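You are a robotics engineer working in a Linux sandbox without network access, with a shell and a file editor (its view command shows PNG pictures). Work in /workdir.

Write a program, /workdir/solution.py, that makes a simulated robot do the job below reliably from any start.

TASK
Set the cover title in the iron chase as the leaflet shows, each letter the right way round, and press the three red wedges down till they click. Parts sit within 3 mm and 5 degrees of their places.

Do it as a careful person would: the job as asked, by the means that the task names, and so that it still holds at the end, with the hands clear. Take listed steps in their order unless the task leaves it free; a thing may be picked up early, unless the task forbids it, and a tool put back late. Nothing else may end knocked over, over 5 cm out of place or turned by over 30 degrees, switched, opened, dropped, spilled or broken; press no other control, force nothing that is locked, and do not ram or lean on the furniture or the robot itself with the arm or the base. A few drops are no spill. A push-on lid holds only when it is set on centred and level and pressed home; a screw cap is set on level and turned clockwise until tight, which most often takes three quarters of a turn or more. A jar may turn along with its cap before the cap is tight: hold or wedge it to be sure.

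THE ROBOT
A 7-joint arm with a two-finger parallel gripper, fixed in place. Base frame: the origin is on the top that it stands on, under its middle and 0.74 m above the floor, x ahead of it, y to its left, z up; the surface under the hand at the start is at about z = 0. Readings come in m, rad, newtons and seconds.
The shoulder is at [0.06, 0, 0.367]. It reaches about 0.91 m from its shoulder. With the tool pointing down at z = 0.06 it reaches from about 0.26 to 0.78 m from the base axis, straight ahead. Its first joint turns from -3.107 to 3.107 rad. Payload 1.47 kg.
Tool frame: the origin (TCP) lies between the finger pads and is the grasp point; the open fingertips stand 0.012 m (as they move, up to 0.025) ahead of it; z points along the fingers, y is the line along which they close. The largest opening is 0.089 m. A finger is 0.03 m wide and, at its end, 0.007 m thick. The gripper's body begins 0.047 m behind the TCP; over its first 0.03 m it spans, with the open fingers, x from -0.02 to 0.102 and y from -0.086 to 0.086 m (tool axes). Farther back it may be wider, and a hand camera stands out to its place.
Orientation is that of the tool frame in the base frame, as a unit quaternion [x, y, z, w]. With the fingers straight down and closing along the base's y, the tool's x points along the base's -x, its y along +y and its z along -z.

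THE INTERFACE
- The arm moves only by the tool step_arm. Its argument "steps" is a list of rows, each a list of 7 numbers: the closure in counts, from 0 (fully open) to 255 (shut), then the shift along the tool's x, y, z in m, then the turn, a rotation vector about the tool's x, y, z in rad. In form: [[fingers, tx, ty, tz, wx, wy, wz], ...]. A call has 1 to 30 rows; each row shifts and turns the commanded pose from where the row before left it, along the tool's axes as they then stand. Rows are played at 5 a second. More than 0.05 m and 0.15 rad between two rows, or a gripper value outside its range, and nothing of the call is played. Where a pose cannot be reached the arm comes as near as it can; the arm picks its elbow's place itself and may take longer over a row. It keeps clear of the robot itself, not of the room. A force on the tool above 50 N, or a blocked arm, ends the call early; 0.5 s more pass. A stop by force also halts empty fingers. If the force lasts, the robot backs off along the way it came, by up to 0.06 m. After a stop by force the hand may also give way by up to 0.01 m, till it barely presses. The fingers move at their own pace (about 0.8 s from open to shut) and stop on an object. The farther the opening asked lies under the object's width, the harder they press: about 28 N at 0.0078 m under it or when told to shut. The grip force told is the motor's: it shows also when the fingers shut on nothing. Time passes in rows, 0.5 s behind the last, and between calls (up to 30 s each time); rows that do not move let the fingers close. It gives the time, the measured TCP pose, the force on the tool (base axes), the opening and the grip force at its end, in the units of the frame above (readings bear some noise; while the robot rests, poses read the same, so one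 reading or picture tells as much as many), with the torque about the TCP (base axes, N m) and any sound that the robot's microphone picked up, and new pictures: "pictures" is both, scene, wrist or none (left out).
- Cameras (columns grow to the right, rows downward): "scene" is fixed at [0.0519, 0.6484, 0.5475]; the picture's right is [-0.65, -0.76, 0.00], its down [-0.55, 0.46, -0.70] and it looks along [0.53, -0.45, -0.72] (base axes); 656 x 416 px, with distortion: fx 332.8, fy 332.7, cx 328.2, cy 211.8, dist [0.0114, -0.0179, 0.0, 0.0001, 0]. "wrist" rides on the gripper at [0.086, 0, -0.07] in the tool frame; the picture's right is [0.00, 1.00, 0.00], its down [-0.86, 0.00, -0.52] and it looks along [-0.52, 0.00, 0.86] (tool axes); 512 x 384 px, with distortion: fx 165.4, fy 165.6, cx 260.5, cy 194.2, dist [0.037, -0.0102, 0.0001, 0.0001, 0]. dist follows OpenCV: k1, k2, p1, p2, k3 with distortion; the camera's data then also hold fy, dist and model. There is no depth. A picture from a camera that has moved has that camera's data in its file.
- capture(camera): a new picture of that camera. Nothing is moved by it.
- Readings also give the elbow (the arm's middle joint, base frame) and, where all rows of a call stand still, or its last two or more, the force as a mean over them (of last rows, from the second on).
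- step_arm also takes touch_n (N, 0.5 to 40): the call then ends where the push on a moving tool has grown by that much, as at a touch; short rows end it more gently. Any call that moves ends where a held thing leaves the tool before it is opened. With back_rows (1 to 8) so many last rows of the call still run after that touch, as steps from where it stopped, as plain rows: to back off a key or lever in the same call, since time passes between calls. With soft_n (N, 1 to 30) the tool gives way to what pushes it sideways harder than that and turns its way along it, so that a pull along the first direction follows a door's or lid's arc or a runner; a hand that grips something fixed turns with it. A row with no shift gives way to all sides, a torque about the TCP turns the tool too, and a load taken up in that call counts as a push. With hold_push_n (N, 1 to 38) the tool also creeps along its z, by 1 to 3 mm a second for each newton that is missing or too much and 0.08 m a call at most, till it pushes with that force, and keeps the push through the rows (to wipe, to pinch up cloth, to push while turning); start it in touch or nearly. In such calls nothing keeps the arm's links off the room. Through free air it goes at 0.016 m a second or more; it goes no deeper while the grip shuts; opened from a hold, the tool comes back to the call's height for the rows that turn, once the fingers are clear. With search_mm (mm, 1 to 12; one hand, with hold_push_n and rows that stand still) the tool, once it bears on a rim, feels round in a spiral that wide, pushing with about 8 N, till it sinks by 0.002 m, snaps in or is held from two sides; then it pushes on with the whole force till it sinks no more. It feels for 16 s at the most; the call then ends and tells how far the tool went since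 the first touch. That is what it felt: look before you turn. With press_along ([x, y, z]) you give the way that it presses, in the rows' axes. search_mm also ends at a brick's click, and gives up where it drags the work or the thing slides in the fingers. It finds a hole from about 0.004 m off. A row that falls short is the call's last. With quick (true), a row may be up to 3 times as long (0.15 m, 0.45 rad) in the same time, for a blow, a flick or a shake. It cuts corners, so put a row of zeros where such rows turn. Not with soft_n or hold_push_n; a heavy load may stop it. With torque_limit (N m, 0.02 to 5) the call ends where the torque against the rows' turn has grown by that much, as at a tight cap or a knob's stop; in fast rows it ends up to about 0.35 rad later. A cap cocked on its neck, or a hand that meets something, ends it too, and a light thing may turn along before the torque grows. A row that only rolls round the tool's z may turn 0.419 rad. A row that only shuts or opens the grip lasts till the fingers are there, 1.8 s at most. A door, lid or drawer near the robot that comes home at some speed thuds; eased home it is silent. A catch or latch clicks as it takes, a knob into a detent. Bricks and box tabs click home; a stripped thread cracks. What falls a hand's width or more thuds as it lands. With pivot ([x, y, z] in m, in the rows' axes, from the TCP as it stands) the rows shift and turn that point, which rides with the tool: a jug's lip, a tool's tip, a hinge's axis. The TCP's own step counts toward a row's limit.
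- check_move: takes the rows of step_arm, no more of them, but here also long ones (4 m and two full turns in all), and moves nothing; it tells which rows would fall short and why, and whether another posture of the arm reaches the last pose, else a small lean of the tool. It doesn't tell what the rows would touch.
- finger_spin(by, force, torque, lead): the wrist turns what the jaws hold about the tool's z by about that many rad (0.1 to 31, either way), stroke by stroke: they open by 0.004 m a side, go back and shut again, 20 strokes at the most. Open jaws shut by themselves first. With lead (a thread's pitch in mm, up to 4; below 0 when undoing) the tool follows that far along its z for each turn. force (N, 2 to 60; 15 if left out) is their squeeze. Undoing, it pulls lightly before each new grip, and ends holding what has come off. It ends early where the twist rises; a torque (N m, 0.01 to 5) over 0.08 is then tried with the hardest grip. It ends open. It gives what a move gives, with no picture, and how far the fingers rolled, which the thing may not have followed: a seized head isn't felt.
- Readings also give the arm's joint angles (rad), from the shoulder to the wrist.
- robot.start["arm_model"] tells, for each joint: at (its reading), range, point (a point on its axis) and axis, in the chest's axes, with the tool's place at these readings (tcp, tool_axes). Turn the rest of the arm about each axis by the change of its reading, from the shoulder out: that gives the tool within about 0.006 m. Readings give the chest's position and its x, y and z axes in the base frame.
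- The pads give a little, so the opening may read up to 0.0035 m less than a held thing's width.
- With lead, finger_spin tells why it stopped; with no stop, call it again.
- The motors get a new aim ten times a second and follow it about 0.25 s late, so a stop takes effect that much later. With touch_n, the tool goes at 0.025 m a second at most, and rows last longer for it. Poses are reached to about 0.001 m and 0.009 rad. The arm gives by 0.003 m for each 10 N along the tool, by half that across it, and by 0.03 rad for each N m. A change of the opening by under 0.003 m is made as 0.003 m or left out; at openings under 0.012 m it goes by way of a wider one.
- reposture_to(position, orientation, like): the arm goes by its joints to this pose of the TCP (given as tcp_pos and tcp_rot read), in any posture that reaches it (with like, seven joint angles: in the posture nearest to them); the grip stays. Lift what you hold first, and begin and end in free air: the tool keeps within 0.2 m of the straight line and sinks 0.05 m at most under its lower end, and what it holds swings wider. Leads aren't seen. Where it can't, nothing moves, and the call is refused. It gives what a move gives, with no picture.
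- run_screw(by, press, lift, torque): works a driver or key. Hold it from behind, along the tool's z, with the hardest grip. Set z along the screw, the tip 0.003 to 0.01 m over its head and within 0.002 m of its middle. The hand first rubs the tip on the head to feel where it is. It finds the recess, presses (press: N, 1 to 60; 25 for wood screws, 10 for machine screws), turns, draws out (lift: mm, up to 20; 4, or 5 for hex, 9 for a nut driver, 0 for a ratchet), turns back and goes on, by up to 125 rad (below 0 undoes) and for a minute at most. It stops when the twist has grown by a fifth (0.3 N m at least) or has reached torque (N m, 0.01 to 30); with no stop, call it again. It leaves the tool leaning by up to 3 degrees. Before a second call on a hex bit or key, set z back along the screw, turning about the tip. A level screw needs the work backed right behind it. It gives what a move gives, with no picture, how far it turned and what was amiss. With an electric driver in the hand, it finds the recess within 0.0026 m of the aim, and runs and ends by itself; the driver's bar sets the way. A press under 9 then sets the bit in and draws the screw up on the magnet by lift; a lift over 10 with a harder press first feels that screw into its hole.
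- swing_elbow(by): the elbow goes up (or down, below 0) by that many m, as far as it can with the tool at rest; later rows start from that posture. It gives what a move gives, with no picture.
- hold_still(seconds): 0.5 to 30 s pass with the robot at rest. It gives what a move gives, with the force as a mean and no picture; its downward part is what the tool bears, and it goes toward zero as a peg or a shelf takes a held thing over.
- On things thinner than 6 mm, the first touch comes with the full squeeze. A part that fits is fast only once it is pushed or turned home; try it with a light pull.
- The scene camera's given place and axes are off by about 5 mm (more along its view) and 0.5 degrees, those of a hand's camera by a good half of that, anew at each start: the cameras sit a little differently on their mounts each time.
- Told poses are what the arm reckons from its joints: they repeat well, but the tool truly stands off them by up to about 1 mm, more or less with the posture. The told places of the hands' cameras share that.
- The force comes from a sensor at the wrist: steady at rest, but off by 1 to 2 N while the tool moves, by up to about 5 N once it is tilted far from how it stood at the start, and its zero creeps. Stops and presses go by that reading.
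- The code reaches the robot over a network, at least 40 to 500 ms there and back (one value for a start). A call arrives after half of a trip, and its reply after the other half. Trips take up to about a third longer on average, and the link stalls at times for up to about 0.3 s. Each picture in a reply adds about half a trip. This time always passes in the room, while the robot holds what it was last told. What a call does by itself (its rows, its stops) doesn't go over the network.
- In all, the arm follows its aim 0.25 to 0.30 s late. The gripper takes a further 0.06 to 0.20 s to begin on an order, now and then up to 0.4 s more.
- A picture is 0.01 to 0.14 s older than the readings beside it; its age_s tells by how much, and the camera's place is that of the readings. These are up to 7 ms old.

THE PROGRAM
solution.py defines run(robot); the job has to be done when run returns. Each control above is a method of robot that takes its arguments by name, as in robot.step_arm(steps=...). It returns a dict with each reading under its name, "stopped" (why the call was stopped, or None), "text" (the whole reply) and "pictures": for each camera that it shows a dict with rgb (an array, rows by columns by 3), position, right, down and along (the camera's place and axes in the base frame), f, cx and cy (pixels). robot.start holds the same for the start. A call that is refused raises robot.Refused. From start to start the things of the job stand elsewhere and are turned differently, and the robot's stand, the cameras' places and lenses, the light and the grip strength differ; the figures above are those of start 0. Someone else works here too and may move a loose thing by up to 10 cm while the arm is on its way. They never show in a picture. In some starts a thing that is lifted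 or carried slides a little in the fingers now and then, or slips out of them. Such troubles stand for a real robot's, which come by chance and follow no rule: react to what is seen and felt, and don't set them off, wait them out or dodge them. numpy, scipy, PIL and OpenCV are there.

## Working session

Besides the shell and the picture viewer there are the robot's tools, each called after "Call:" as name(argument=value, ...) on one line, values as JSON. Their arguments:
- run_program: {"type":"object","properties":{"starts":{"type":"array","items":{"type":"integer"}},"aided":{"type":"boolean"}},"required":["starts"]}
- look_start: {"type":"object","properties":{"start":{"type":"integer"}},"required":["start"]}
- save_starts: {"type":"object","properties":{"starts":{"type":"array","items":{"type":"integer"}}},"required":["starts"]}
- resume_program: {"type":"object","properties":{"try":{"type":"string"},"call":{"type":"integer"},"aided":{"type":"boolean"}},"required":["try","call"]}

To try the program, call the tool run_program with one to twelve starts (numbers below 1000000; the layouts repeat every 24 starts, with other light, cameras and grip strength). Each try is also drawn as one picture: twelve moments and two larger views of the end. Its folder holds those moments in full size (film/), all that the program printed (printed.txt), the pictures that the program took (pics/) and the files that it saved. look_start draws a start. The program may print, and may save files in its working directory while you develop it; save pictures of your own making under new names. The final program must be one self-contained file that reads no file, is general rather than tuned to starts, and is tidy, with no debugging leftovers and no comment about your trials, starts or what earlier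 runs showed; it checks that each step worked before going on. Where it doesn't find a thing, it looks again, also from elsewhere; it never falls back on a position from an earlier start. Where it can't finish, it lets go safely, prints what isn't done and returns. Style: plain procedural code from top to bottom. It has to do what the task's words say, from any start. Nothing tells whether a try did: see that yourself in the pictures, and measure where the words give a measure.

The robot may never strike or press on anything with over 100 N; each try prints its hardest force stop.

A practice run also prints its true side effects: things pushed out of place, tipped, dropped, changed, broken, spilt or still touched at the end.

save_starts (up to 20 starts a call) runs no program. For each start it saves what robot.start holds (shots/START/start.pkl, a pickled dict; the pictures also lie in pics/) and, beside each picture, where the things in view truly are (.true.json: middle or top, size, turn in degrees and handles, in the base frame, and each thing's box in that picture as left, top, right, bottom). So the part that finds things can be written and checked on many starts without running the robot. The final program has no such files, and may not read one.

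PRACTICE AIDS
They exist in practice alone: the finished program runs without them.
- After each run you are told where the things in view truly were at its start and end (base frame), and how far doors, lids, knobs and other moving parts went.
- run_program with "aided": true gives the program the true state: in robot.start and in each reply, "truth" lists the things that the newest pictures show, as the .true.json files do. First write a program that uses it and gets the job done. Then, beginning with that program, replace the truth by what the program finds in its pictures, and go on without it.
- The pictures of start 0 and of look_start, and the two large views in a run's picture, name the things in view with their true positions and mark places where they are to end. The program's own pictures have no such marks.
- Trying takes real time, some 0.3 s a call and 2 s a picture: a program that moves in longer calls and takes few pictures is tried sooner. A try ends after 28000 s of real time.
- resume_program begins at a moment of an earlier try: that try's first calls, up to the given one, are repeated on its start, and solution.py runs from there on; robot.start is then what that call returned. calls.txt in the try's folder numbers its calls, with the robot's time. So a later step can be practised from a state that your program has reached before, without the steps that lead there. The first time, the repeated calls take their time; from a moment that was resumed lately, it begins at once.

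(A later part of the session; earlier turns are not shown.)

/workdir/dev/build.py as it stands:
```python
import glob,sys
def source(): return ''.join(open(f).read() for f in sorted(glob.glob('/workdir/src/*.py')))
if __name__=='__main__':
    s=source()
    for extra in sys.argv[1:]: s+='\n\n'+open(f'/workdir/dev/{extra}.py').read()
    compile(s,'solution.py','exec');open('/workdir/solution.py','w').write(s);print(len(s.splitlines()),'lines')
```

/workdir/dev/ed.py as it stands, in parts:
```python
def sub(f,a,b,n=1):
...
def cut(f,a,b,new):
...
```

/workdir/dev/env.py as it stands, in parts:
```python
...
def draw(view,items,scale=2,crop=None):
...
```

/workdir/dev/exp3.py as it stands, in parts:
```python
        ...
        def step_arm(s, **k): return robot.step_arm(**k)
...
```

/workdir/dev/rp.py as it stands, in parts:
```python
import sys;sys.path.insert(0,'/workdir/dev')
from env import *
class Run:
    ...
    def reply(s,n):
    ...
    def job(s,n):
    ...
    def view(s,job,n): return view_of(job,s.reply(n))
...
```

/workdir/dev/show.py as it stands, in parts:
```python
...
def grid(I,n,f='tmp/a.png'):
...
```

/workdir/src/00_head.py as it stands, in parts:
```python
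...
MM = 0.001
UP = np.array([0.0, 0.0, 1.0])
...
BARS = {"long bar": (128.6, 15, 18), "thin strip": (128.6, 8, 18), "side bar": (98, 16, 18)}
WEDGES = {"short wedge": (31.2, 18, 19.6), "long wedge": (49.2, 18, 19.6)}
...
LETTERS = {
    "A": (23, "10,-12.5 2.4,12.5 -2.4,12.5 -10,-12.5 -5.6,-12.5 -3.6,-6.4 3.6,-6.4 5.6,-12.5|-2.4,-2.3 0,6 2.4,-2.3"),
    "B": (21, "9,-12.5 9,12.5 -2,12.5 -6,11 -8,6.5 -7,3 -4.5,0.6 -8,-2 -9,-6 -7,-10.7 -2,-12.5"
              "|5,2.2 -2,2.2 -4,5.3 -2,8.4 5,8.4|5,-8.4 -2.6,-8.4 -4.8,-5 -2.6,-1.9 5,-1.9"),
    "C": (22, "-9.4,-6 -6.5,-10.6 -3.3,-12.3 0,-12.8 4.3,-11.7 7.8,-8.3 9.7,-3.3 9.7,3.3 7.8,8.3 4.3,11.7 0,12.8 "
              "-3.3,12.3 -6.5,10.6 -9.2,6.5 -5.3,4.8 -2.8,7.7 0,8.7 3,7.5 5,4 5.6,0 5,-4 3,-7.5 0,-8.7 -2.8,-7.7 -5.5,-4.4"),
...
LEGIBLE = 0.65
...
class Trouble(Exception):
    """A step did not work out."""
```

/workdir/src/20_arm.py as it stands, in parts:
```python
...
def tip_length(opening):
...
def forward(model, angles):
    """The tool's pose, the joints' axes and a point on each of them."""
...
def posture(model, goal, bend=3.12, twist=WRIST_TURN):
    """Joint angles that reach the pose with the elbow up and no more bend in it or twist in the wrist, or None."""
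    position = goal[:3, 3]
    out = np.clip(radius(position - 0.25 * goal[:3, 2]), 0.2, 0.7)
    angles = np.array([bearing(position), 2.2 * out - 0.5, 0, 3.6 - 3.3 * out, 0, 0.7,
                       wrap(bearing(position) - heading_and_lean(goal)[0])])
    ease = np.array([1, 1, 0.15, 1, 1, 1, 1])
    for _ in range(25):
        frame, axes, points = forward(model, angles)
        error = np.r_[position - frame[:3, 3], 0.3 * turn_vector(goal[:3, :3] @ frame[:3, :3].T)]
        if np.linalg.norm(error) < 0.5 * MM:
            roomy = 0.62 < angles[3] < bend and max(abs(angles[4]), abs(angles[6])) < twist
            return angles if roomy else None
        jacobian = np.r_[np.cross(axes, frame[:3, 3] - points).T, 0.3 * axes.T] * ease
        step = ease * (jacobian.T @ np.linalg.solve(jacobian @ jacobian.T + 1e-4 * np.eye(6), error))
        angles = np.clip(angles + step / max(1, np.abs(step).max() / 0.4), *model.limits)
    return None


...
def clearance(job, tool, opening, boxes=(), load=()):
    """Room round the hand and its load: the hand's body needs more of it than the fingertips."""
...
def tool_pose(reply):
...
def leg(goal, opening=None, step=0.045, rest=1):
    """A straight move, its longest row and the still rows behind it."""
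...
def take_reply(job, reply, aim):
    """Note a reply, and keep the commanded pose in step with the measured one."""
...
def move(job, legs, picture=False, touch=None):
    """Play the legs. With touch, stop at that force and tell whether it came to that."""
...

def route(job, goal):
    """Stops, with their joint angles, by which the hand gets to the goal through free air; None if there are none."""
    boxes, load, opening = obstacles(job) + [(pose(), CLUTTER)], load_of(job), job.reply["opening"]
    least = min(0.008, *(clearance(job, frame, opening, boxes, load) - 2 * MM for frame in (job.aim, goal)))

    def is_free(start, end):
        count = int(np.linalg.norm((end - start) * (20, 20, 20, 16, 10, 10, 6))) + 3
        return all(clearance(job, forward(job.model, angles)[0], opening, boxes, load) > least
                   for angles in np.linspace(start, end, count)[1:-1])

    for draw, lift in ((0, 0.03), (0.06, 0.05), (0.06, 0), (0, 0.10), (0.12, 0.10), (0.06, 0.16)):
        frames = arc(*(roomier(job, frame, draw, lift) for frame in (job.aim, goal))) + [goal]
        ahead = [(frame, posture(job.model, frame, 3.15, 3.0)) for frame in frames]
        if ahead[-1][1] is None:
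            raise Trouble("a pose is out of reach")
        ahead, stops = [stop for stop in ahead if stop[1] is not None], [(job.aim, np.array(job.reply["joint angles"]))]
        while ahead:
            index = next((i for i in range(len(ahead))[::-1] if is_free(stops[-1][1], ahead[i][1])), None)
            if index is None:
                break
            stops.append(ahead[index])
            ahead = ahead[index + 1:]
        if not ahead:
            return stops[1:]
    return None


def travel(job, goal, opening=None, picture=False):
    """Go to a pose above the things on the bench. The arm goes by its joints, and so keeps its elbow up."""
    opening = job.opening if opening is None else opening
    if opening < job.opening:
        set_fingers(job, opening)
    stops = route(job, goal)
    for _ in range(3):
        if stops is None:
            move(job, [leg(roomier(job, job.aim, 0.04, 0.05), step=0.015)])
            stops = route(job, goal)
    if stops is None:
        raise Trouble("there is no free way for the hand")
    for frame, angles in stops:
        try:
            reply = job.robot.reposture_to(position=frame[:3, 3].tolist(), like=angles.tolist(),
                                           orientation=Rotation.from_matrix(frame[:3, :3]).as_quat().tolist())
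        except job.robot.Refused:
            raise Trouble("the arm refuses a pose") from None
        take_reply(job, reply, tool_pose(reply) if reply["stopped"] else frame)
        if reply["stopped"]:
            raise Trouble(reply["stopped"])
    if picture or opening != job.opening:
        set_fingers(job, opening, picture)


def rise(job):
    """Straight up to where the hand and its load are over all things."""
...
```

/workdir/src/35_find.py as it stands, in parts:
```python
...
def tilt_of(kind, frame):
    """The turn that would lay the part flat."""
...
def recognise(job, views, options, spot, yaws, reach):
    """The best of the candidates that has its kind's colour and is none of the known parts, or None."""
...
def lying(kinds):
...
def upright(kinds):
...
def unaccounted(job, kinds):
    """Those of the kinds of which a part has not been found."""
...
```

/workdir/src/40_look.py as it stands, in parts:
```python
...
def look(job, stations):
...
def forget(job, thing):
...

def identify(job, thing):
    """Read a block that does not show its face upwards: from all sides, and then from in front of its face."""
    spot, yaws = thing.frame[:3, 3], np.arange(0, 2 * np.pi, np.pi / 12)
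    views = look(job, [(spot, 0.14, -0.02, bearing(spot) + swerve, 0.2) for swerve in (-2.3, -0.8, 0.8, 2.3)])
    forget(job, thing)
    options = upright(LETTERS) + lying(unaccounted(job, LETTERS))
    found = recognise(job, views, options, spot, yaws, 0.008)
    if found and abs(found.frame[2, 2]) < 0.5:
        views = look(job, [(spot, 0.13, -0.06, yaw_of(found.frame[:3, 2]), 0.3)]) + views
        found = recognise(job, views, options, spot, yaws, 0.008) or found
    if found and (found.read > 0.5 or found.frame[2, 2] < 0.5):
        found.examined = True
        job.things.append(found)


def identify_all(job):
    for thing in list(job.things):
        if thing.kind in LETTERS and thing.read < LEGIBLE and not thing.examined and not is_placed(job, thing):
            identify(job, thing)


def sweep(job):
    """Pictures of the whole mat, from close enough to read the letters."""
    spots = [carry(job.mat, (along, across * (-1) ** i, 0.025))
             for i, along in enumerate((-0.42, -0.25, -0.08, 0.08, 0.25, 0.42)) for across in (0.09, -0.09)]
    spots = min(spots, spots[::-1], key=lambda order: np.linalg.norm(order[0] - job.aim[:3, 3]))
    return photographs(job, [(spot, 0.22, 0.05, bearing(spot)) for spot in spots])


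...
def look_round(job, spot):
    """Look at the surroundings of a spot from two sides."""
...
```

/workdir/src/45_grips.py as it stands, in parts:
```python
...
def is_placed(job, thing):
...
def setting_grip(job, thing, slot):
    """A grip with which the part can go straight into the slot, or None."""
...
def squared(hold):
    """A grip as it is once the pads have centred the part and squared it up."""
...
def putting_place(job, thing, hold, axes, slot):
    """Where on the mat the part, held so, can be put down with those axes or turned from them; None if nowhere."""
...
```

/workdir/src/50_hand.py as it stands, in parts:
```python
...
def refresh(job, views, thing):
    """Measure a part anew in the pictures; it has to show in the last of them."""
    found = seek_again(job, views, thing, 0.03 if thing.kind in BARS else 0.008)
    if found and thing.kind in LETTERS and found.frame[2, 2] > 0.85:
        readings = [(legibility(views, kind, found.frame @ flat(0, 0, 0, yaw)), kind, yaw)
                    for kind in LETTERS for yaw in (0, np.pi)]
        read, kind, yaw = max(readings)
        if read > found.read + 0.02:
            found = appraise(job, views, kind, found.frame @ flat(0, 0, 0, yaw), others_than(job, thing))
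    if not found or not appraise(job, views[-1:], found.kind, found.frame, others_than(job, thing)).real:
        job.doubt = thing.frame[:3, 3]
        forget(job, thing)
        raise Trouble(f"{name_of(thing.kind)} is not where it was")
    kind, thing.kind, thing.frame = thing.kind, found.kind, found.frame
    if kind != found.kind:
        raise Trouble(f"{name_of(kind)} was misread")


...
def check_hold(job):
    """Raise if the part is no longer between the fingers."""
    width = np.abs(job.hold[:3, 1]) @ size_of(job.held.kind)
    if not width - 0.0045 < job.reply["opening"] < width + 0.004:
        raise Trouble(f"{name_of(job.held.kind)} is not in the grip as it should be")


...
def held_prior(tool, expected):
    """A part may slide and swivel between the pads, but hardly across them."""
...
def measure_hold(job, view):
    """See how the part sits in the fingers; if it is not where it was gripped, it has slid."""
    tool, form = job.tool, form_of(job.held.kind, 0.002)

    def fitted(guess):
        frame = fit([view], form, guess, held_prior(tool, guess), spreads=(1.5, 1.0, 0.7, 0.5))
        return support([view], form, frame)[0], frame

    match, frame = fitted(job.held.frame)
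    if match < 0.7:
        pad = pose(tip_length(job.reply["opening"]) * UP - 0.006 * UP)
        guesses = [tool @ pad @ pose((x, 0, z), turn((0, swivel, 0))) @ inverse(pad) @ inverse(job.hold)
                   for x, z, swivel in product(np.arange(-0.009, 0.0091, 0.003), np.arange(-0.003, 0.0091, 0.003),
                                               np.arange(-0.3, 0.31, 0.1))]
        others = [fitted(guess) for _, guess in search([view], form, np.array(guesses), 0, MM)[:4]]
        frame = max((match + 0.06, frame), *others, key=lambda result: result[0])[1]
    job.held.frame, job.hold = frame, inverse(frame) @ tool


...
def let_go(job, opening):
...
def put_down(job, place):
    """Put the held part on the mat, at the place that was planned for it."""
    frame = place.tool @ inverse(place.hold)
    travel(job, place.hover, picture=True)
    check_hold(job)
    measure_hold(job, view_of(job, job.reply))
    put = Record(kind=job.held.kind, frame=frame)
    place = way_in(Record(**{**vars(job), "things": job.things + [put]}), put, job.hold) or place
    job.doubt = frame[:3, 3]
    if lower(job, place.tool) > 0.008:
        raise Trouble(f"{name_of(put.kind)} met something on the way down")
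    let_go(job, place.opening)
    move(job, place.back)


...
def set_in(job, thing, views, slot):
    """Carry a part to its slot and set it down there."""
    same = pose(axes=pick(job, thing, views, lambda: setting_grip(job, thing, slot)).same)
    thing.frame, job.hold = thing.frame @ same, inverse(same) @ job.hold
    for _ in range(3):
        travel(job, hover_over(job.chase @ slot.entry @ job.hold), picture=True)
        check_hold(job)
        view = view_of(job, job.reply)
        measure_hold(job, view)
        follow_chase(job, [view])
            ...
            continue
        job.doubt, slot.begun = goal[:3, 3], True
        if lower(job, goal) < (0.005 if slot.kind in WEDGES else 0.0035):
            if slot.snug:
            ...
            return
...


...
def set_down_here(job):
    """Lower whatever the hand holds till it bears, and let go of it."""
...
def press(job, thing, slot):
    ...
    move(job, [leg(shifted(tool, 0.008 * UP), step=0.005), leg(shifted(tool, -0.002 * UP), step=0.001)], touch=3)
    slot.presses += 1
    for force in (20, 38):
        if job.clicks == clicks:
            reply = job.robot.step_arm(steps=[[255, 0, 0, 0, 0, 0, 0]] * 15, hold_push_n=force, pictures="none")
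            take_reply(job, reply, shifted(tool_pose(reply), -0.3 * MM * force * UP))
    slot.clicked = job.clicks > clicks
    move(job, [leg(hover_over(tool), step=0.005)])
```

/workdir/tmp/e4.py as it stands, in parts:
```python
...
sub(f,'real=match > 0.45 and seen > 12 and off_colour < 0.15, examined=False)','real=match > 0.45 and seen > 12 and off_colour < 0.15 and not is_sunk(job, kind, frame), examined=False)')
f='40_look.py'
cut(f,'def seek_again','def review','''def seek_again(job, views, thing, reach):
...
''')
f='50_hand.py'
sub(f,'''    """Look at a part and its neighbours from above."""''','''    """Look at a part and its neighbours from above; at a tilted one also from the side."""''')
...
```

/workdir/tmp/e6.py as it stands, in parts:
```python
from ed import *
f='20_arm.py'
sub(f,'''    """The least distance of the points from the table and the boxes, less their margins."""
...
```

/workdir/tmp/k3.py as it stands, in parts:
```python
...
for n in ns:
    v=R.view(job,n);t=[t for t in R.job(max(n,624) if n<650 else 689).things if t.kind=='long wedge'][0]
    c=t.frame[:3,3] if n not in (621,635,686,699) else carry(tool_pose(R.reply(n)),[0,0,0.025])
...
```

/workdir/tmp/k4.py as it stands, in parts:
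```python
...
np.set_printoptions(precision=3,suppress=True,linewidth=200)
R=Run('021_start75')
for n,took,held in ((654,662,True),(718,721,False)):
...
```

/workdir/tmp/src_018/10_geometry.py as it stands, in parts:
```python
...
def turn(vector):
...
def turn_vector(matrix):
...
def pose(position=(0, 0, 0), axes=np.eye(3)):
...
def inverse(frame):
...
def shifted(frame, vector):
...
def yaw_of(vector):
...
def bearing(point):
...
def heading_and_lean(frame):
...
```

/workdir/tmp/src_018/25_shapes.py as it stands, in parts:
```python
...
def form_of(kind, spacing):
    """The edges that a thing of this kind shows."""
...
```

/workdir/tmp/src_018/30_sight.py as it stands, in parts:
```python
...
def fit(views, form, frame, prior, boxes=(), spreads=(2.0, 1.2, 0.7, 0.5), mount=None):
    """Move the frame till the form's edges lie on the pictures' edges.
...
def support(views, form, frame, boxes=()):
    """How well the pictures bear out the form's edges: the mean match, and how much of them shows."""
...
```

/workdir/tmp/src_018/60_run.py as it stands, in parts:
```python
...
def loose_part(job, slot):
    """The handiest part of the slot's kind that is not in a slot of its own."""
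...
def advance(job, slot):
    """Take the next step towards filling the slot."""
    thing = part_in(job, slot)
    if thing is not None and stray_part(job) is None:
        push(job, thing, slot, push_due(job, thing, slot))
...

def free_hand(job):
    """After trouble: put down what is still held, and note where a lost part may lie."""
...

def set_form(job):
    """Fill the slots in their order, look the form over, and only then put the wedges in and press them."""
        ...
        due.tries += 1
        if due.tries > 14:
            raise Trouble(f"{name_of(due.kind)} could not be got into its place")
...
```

```bash
cd /workdir; export OMP_NUM_THREADS=1 OPENBLAS_NUM_THREADS=1; cat src/30_sight.py | sed -n 60,200p; cat > tmp/k6.py <<'E'
import sys;sys.path.insert(0,'/workdir/dev')
from rp import *
R=Run('021_start75');job=R.job(689)
thing=loose_part(job,job.slots[-1]);g=setting_grip(job,thing,job.slots[-1])
hold=squared(inverse(thing.frame)@tool_pose(R.reply(696)))
ims=[]
for n in (699,703,707):
    r=R.reply(n);v=R.view(job,n);tool=tool_pose(r);form=form_of('long wedge',0.002)
    pad = pose(tip_length(r["opening"]) * UP - 0.004 * UP)
    res=[]
    for sw in np.arange(-1.0,1.01,0.15):
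        guess=tool@pad@pose(axes=turn((0,sw,0)))@inverse(pad)@inverse(hold)
        f=fit([v],form,guess,held_prior(tool,guess),spreads=(1.5,1,0.7,0.5))
        d=inverse(tool)@f@hold
        res.append((support([v],form,f),sw,np.degrees(turn_vector(d[:3,:3])[1]),(f[:3,3]-(tool@inverse(hold))[:3,3])@tool[:3,:3]*1e3,f))
    print(n,'lean',np.degrees(heading_and_lean(tool)[1]))
    for x in res: print('  %.2f %.0f sw %.0f -> %.1f'%(x[0][0],x[0][1],np.degrees(x[1]),x[2]),x[3])
    b=max(res,key=lambda x:x[0][0])
    ims.append(draw(v,[(form,b[4])],5,(b[4][:3,3],500)))
grid(ims,3)
E
python tmp/k6.py
```

```text
    """The image's values at those places; zero outside it."""
    if np.iscomplexobj(image):
        return sample(image.view(np.float32).reshape(*image.shape, 2), places).view(np.complex64)[..., 0]
    rows = np.complex64(places).reshape(-1, places.shape[-1], 1).view(np.float32)
    values = cv2.remap(image, rows, None, cv2.INTER_LINEAR)
    return values.reshape(places.shape + image.shape[2:])


def hidden(points, eye, boxes):
    """Which points lie behind one of the boxes."""
    behind = np.zeros(len(points), bool)
    for frame, size in boxes:
        start = carry(inverse(frame), points)
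        way = carry(inverse(frame), eye) - start + 1e-9
        half = np.asarray(size) / 2 - 0.5 * MM
        near, far = np.sort([(-half - start) / way, (half - start) / way], axis=0)
        behind |= (far.min(1) > np.maximum(near.max(1), 0)) & (near.max(1) < 1)
    return behind


def trace(view, form, frames):
    """The form's edge points: where they are, where they show, their normals there and how well they show."""
    axes, middle = frames[..., :3, :3], frames[..., None, :3, 3]
    points = form.points @ axes.swapaxes(-1, -2) + middle
    places = pixels(view, points)
    tangents = pixels(view, points + MM * form.along @ axes.swapaxes(-1, -2)) - places
    normals = np.complex64(1j * tangents / (np.abs(tangents) + 1e-9))
    sight = (eye_of(view)[:3, 3] - points) @ axes
    first, second = ((faces * sight).sum(-1) / np.linalg.norm(sight, axis=-1) for faces in form.faces)
    shown = np.where(form.inked, (first > 0.25) & (second > 0), np.maximum(first, second) > 0.05)
    return points, places, normals, shown * np.minimum(np.abs(tangents), 1.5) * sample(view.free, places)


def response(view, inked, places, normals):
    """How much of an edge with those normals the picture has at the places, from -1 to 1."""
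    normals = normals.conj()[:, None]
    return np.where(inked[:, None], sample(view.ink, places) * normals, sample(view.edges, places) * normals ** 2).real


def fit(views, form, frame, prior, boxes=(), spreads=(2.0, 1.2, 0.7, 0.5), mount=None):
    """Move the frame till the form's edges lie on the pictures' edges.

    prior(frame) gives the change that would suit what is known beforehand, and its weights.
    With a mount, the camera's place on the hand is corrected as well."""
    offsets = np.linspace(-3, 3, 25)
    for spread in spreads:
        slopes, profiles, weights = [], [], []
        for view in views:
            points, places, normals, shown = trace(view, form, frame)
            eye = eye_of(view)
            shown = shown * ~hidden(points, eye[:3, 3], boxes)
            keep = shown > 0.05
            if not keep.any():
                continue
            points, places, normals = points[keep], places[keep], normals[keep]
            drift = ((pixels(view, points + MM * np.eye(3)[:, None]) - places) * normals.conj()).real.T / MM
            width = np.maximum(spread * MM * np.linalg.norm(drift, axis=1), 0.8)
            on_mount = -np.c_[drift @ eye[:3, :3], np.cross(points - eye[:3, 3], drift) @ eye[:3, :3]]
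            slopes.append(np.c_[drift, np.cross(points - frame[:3, 3], drift), on_mount] / width[:, None])
            across = places[:, None] + (normals * width)[:, None] * offsets
            profiles.append(np.maximum(response(view, form.inked[keep], across, normals), 0) ** 3)
            weights.append(np.minimum(shown[keep], 1))
        if not slopes:
            break
        count = 6 if mount is None else 12
        slopes, profiles, weights = np.concatenate(slopes)[:, :count], np.concatenate(profiles), np.concatenate(weights)
        wish, firmness = prior(frame)
        if mount is not None:
            wish = np.r_[wish, -mount[:3, 3], -turn_vector(mount[:3, :3])]
            firmness = block_diag(firmness, np.diag(np.repeat([0.003, 0.006], 3) ** -2.0))
        change = np.zeros(count)
        for _ in range(5):
            chance = profiles * np.exp(-0.5 * (offsets - (slopes @ change)[:, None]) ** 2)
            total = chance.sum(1) + 1e-9
            weighted = slopes.T * weights * total / (total + 0.3)
            change = np.linalg.solve(weighted @ slopes + firmness, weighted @ (chance @ offsets / total) + firmness @ wish)
        frame = pose(frame[:3, 3] + change[:3], turn(change[3:6]) @ frame[:3, :3])
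        if mount is not None:
            mount[:] = mount @ pose(change[6:9], turn(change[9:]))
    return frame


def search(views, form, frames, reach, step):
    """Slide each frame over the bench; give the frames where they match best, best first, and their scores."""
    ticks = np.arange(-round(reach / step), round(reach / step) + 1) * step
    shifts = np.array(list(product(ticks, ticks, [0])))
    scores = np.zeros((len(frames), len(shifts)))
    for view in views:
        points, _, normals, shown = trace(view, form, frames)
        which, index = np.nonzero(shown > 0.05)
        if len(which):
            to_rays = view.lens @ eye_of(view)[:3, :3].T
            rays = np.float32(to_rays @ (points[which, index] - eye_of(view)[:3, 3]).T)[..., None] \
                + np.float32(to_rays @ shifts.T)[:, None]
            places = (rays[0] + 1j * rays[1]) / np.maximum(rays[2], 1e-3)
            match = response(view.soft, form.inked[index], places, normals[which, index]) - 0.2
            scores += csr_matrix((shown[which, index], (which, np.arange(len(which)))),
                                 (len(frames), len(which))) @ match
    order = np.argsort(-scores.max(1))
    return [(scores[i].max(), shifted(frames[i], shifts[scores[i].argmax()])) for i in order]


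def support(views, form, frame, boxes=()):
    """How well the pictures bear out the form's edges: the mean match, and how much of them shows."""
    total = seen = 1e-6
    for view in views:
        points, places, normals, shown = trace(view, form, frame)
        shown = shown * ~hidden(points, eye_of(view)[:3, 3], boxes)
        across = places[:, None] + normals[:, None] * np.float32([-0.5, 0, 0.5])
        total += shown @ response(view, form.inked, across, normals).max(1)
        seen += shown.sum()
    return total / seen, seen


@lru_cache(None)
def face_of(kind):
    """Points on a block's face, and how much bare wood there is at each."""
    size = size_of(kind)
    grid = np.stack(np.meshgrid(*(np.arange(-half + 0.75 * MM, half - 0.5 * MM, 0.5 * MM) for half in size[:2] / 2)), -1)
    wood = np.ones(grid.shape[:2], np.float32)
    cv2.fillPoly(wood, [np.int32((outline - grid[0, 0]) / (0.5 * MM) * 8) for outline in glyph_of(kind)], 0, shift=3)
    points = np.dstack([grid, np.full(wood.shape, size[2] / 2 - RELIEF / 3)])
    return points[::2, ::2].reshape(-1, 3), blurred(wood, 1.2)[::2, ::2].ravel()


def legibility(views, kind, frame):
    """How well the block's face reads as that letter, in the views that show it."""
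    points, wood = face_of(kind)
    total, weight = 0.0, 0.02
    for view in views:
        sight = eye_of(view)[:3, 3] - frame[:3, 3]
        facing = sight @ frame[:3, 2] / np.linalg.norm(sight)
        places = pixels(view, carry(frame, points))
        if facing > 0.35 and sample(view.free, places).mean() > 0.9:
            share = facing ** 4 * (0.12 / np.linalg.norm(sight)) ** 2
            total += share * cv2.matchTemplate(sample(view.wood, places), wood, cv2.TM_CCOEFF_NORMED).item()
            weight += share
    return total / weight
699 lean [-0.24  0.08  0.  ]
  0.77 63 sw -57 -> -54.8 [-8.5  -0.    1.03]
  0.80 63 sw -49 -> -47.6 [-7.45 -0.    1.52]
  0.81 62 sw -40 -> -39.9 [-6.01 -0.    1.71]
  0.81 63 sw -32 -> -32.1 [-4.21 -0.    1.52]
  0.80 63 sw -23 -> -24.7 [-2.2  -0.    0.94]
  0.78 100 sw -14 -> -15.1 [ 0.95  0.   -0.23]
  0.78 100 sw -6 -> -11.4 [ 1.84 -0.   -0.8 ]
  0.71 95 sw 3 -> 7.3 [ 0.12 -0.05 -1.18]
  0.77 95 sw 11 -> 13.6 [ 0.9  -0.05 -2.16]
  0.78 95 sw 20 -> 21.4 [ 1.72 -0.05 -3.48]
  0.77 96 sw 29 -> 26.1 [ 2.59 -0.08 -4.29]
  0.81 92 sw 37 -> 40.9 [ 3.38  0.01 -8.28]
  0.81 62 sw 46 -> 46.8 [ 4.3   0.03 -8.42]
  0.81 63 sw 54 -> 54.2 [ 5.27  0.06 -8.3 ]
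703 lean [ 8.35  0.15 -0.  ]
  0.80 62 sw -57 -> -55.2 [-8.78  0.    1.31]
  0.83 61 sw -49 -> -47.7 [-7.65  0.    1.68]
  0.85 61 sw -40 -> -39.9 [-6.2   0.    1.82]
  0.84 62 sw -32 -> -32.0 [-4.44  0.    1.66]
  0.83 63 sw -23 -> -24.4 [-2.44 -0.01  1.15]
  0.78 98 sw -14 -> -16.6 [-0.32 -0.05  0.51]
  0.74 99 sw -6 -> -11.6 [ 1.11 -0.13 -0.14]
  0.65 94 sw 3 -> 3.2 [ 0.05 -0.06 -0.93]
  0.73 93 sw 11 -> 14.0 [ 0.42 -0.1  -2.38]
  0.73 94 sw 20 -> 19.7 [ 1.47 -0.17 -3.39]
  0.71 93 sw 29 -> 29.2 [ 1.95 -0.06 -5.05]
  0.81 90 sw 37 -> 40.4 [ 1.59  0.02 -7.24]
  0.80 60 sw 46 -> 45.5 [ 1.72  0.01 -7.56]
  0.76 62 sw 54 -> 54.1 [ 3.85 -0.02 -7.98]
707 lean [12.99  0.28 -0.  ]
  0.80 63 sw -57 -> -55.0 [-8.75  0.    1.13]
  0.83 62 sw -49 -> -47.7 [-7.66  0.    1.53]
  0.84 62 sw -40 -> -39.9 [-6.2   0.    1.67]
  0.84 62 sw -32 -> -32.0 [-4.43 -0.    1.49]
  0.83 63 sw -23 -> -24.5 [-2.43 -0.01  0.98]
  0.77 99 sw -14 -> -15.7 [ 0.1  -0.02  0.24]
  0.74 100 sw -6 -> -11.3 [ 1.36 -0.1  -0.37]
  0.71 95 sw 3 -> 3.0 [ 0.35 -0.13 -1.19]
  0.68 94 sw 11 -> 13.4 [ 0.6  -0.11 -2.5 ]
  0.69 94 sw 20 -> 19.9 [ 1.36 -0.03 -3.59]
  0.69 93 sw 29 -> 30.5 [ 2.05 -0.04 -5.8 ]
  0.81 90 sw 37 -> 40.0 [ 2.26 -0.04 -7.91]
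  0.75 61 sw 46 -> 46.0 [ 2.54  0.   -8.1 ]
  0.76 62 sw 54 -> 54.2 [ 4.12 -0.01 -8.28]
```

View /workdir/tmp/a.png

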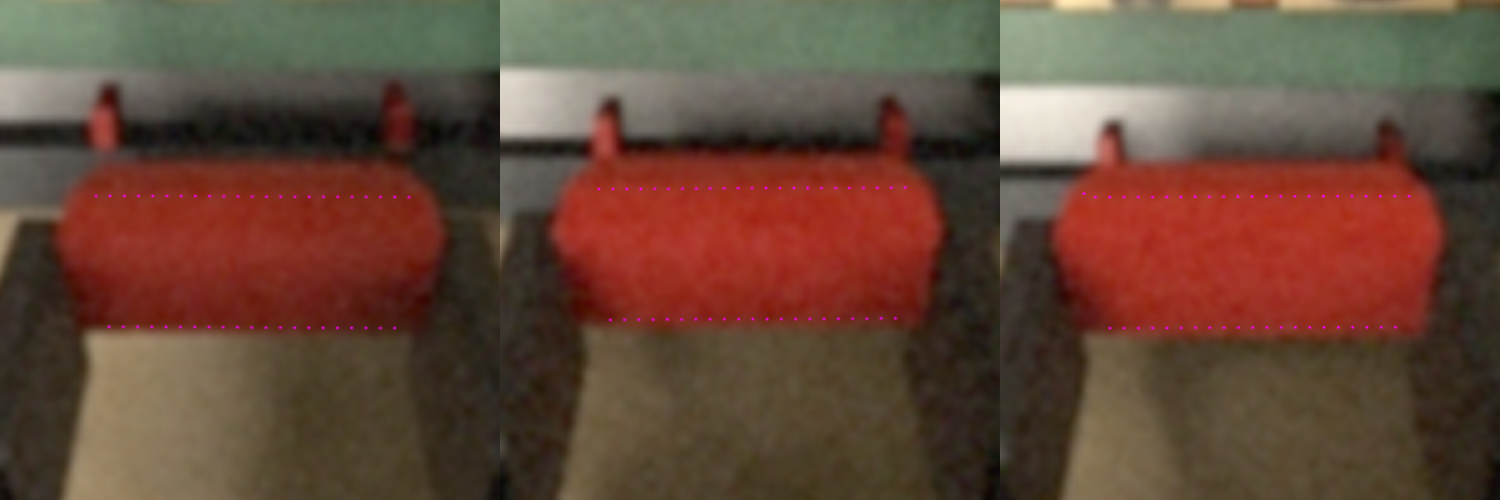

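```bash
cd /workdir; cp -r src tmp/src_021; PYTHONPATH=dev python - <<'E'
from ed import *
sub('20_arm.py','''            roomy = 0.62 < angles[3] < bend and max(abs(angles[4]), abs(angles[6])) < twist
''','''            roomy = 0.62 < angles[3] < bend and max(abs(angles[4]) + 0.6, abs(angles[6])) < twist and angles[5] > -0.5
''')
sub('20_arm.py','''        count = int(np.linalg.norm((end - start) * (20, 20, 20, 16, 10, 10, 6))) + 3
        return all(clearance(job, forward(job.model, angles)[0], opening, boxes, load) > least
                   for angles in np.linspace(start, end, count)[1:-1])
''','''        path = sweep_of(job.model, start, end)
        points = np.array([frame[:3, 3] for frame in path])
        return np.linalg.norm(points - np.linspace(points[0], points[-1], len(path)), axis=1).max() < 0.16 \\
            and points[:, 2].min() > points[[0, -1], 2].min() - 0.035 \\
            and all(clearance(job, frame, opening, boxes, load) > least for frame in path[1:-1])
''')
sub('20_arm.py','''def route(job, goal):''','''def sweep_of(model, start, end):
    """The tool's poses as the joints go evenly from one posture to another."""
    count = int(np.linalg.norm((end - start) * (20, 20, 20, 16, 10, 10, 6))) + 3
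    return [forward(model, angles)[0] for angles in np.linspace(start, end, count)]


def route(job, goal):''')
sub('20_arm.py','''        except job.robot.Refused:
            raise Trouble("the arm refuses a pose") from None
''','''        except job.robot.Refused:
            path = sweep_of(job.model, np.array(job.reply["joint angles"]), angles)
            move(job, [leg(passing, step=0.02, rest=0) for passing in path[1:-1]] + [leg(frame, step=0.02)])
            continue
''')
sub('50_hand.py','''    slot.presses += 1
    for force in (20, 38):
        if job.clicks == clicks:
            reply = job.robot.step_arm(steps=[[255, 0, 0, 0, 0, 0, 0]] * 15, hold_push_n=force, pictures="none")
            take_reply(job, reply, shifted(tool_pose(reply), -0.3 * MM * force * UP))
    slot.clicked''','''    slot.presses += 1
    for _ in range(20):
        if job.clicks == clicks and job.reply["contact_force"][2] < 41:
            move(job, [leg(shifted(job.aim, -0.0012 * UP), step=0.0006)])
    slot.clicked''')
sub('50_hand.py','''    """See how the part sits in the fingers; if it is not where it was gripped, it has slid."""
    tool, form''','''    """See how the part sits in the fingers; if it is not where it was gripped, it has slid."""
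    if job.held.kind in WEDGES:  # one view tells too little of so plain a shape, and its taper forgives much
        return
    tool, form''')
sub('50_hand.py','(0.005 if slot.kind in WEDGES else 0.0035)','(0.008 if slot.kind in WEDGES else 0.0035)')
sub('50_hand.py','job.reply["opening"] < width + 0.004','job.reply["opening"] < width + 0.0022')
sub('50_hand.py','''    kind, thing.kind, thing.frame = thing.kind, found.kind, found.frame
''','''    kind, thing.kind, thing.frame, thing.read = thing.kind, found.kind, found.frame, found.read
''')
sub('50_hand.py','''    let_go(job, place.opening)
    move(job, place.back)
''','''    job.held.examined, job.held.read = False, 0.0
    let_go(job, place.opening)
    move(job, place.back)
''')
cut('40_look.py','def identify(job','def sweep(job)','''def identify(job, thing):
    """See from all sides how a wedge lies, or a block that could not be read; look at such a block's face, too."""
    spot, yaws = thing.frame[:3, 3], np.arange(0, 2 * np.pi, np.pi / 12)
    views = look(job, [(spot, 0.14, -0.02, bearing(spot) + swerve, 0.2) for swerve in (-2.3, -0.8, 0.8, 2.3)])
    forget(job, thing)
    kinds = unaccounted(job, WEDGES if thing.kind in WEDGES else LETTERS)
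    options = upright(kinds if thing.kind in WEDGES else LETTERS) + lying(kinds)
    found = recognise(job, views, options, spot, yaws, 0.012)
    if found and found.kind in LETTERS and abs(found.frame[2, 2]) < 0.5:
        views = look(job, [(spot, 0.13, -0.06, yaw_of(found.frame[:3, 2]), 0.3)]) + views
        found = recognise(job, views, options, spot, yaws, 0.012) or found
    if found and (found.kind in WEDGES or found.read > 0.5 or found.frame[2, 2] < 0.5):
        found.examined = True
        job.things.append(found)


def identify_all(job):
    for thing in list(job.things):
        if thing.kind not in BARS and thing.read < LEGIBLE and not thing.examined and not is_placed(job, thing):
            identify(job, thing)


''')
sub('60_run.py','''    """Take the next step towards filling the slot."""
''','''    """Take the next step towards filling the slot."""
    identify_all(job)
''')
sub('60_run.py','due.tries > 14','due.tries > 24')
cut('60_run.py','def free_hand','def set_form','''def free_hand(job, anywhere):
    """After trouble: put down what is still held, and note where a lost part may lie."""
    take_reply(job, job.robot.hold_still(seconds=0.5), job.aim)
    if job.held is not None and job.reply["opening"] < 0.003:
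        job.doubt = job.held.frame[:3, 3]
        forget(job, job.held)
        job.held = None
    rise(job)
    if job.held is not None:
        level = turn(tilt_of(job.held.kind, job.held.frame)) @ job.held.frame[:3, :3]
        place = None if anywhere else putting_place(job, job.held, job.hold, level, None)
        if place is not None:
            travel(job, place.hover)
        set_down_here(job)


def recover(job):
    """Free the hand and look at the place where something went wrong."""
    for attempt in range(5):
        try:
            free_hand(job, anywhere=attempt > 2)
            if job.doubt is not None:
                look_round(job, job.doubt)
            break
        except Trouble:
            continue
    job.doubt = None
    if job.held is not None:
        raise Trouble("the hand can't be freed")


''')
E
export OMP_NUM_THREADS=1 OPENBLAS_NUM_THREADS=1; time python tmp/p3.py
```

```text
layout 0 8s 
layout 1 27s 
layout 2 6s 
layout 3 28s 
layout 4 21s 
layout 5 27s 
layout 6 8s 
layout 7 7s 
layout 8 6s 
layout 9 28s 
layout 10 16s 
layout 11 6s 
layout 12 13s 
layout 13 22s 
layout 14 15s 
layout 15 13s 
layout 16 29s 
layout 17 71s    I: ssssss at [764.  65.   6.] up [-1.  0. -0.] yaw -96 44s
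layout 18 14s 
layout 19 19s 
layout 20 6s 
layout 21 5s 
layout 22 42s    I: ssssss at [138. 614.   6.] up [-1.  0. -0.] yaw 133 20s
layout 23 54s    R: ssssss at [380. 763.  18.] up [ 0. -0.  1.] yaw 16 28s
real	4m16.731s
user	8m8.052s
sys	0m0.208s
```

```bash
cd /workdir; python dev/build.py dbg
```

```text
2031 lines
```

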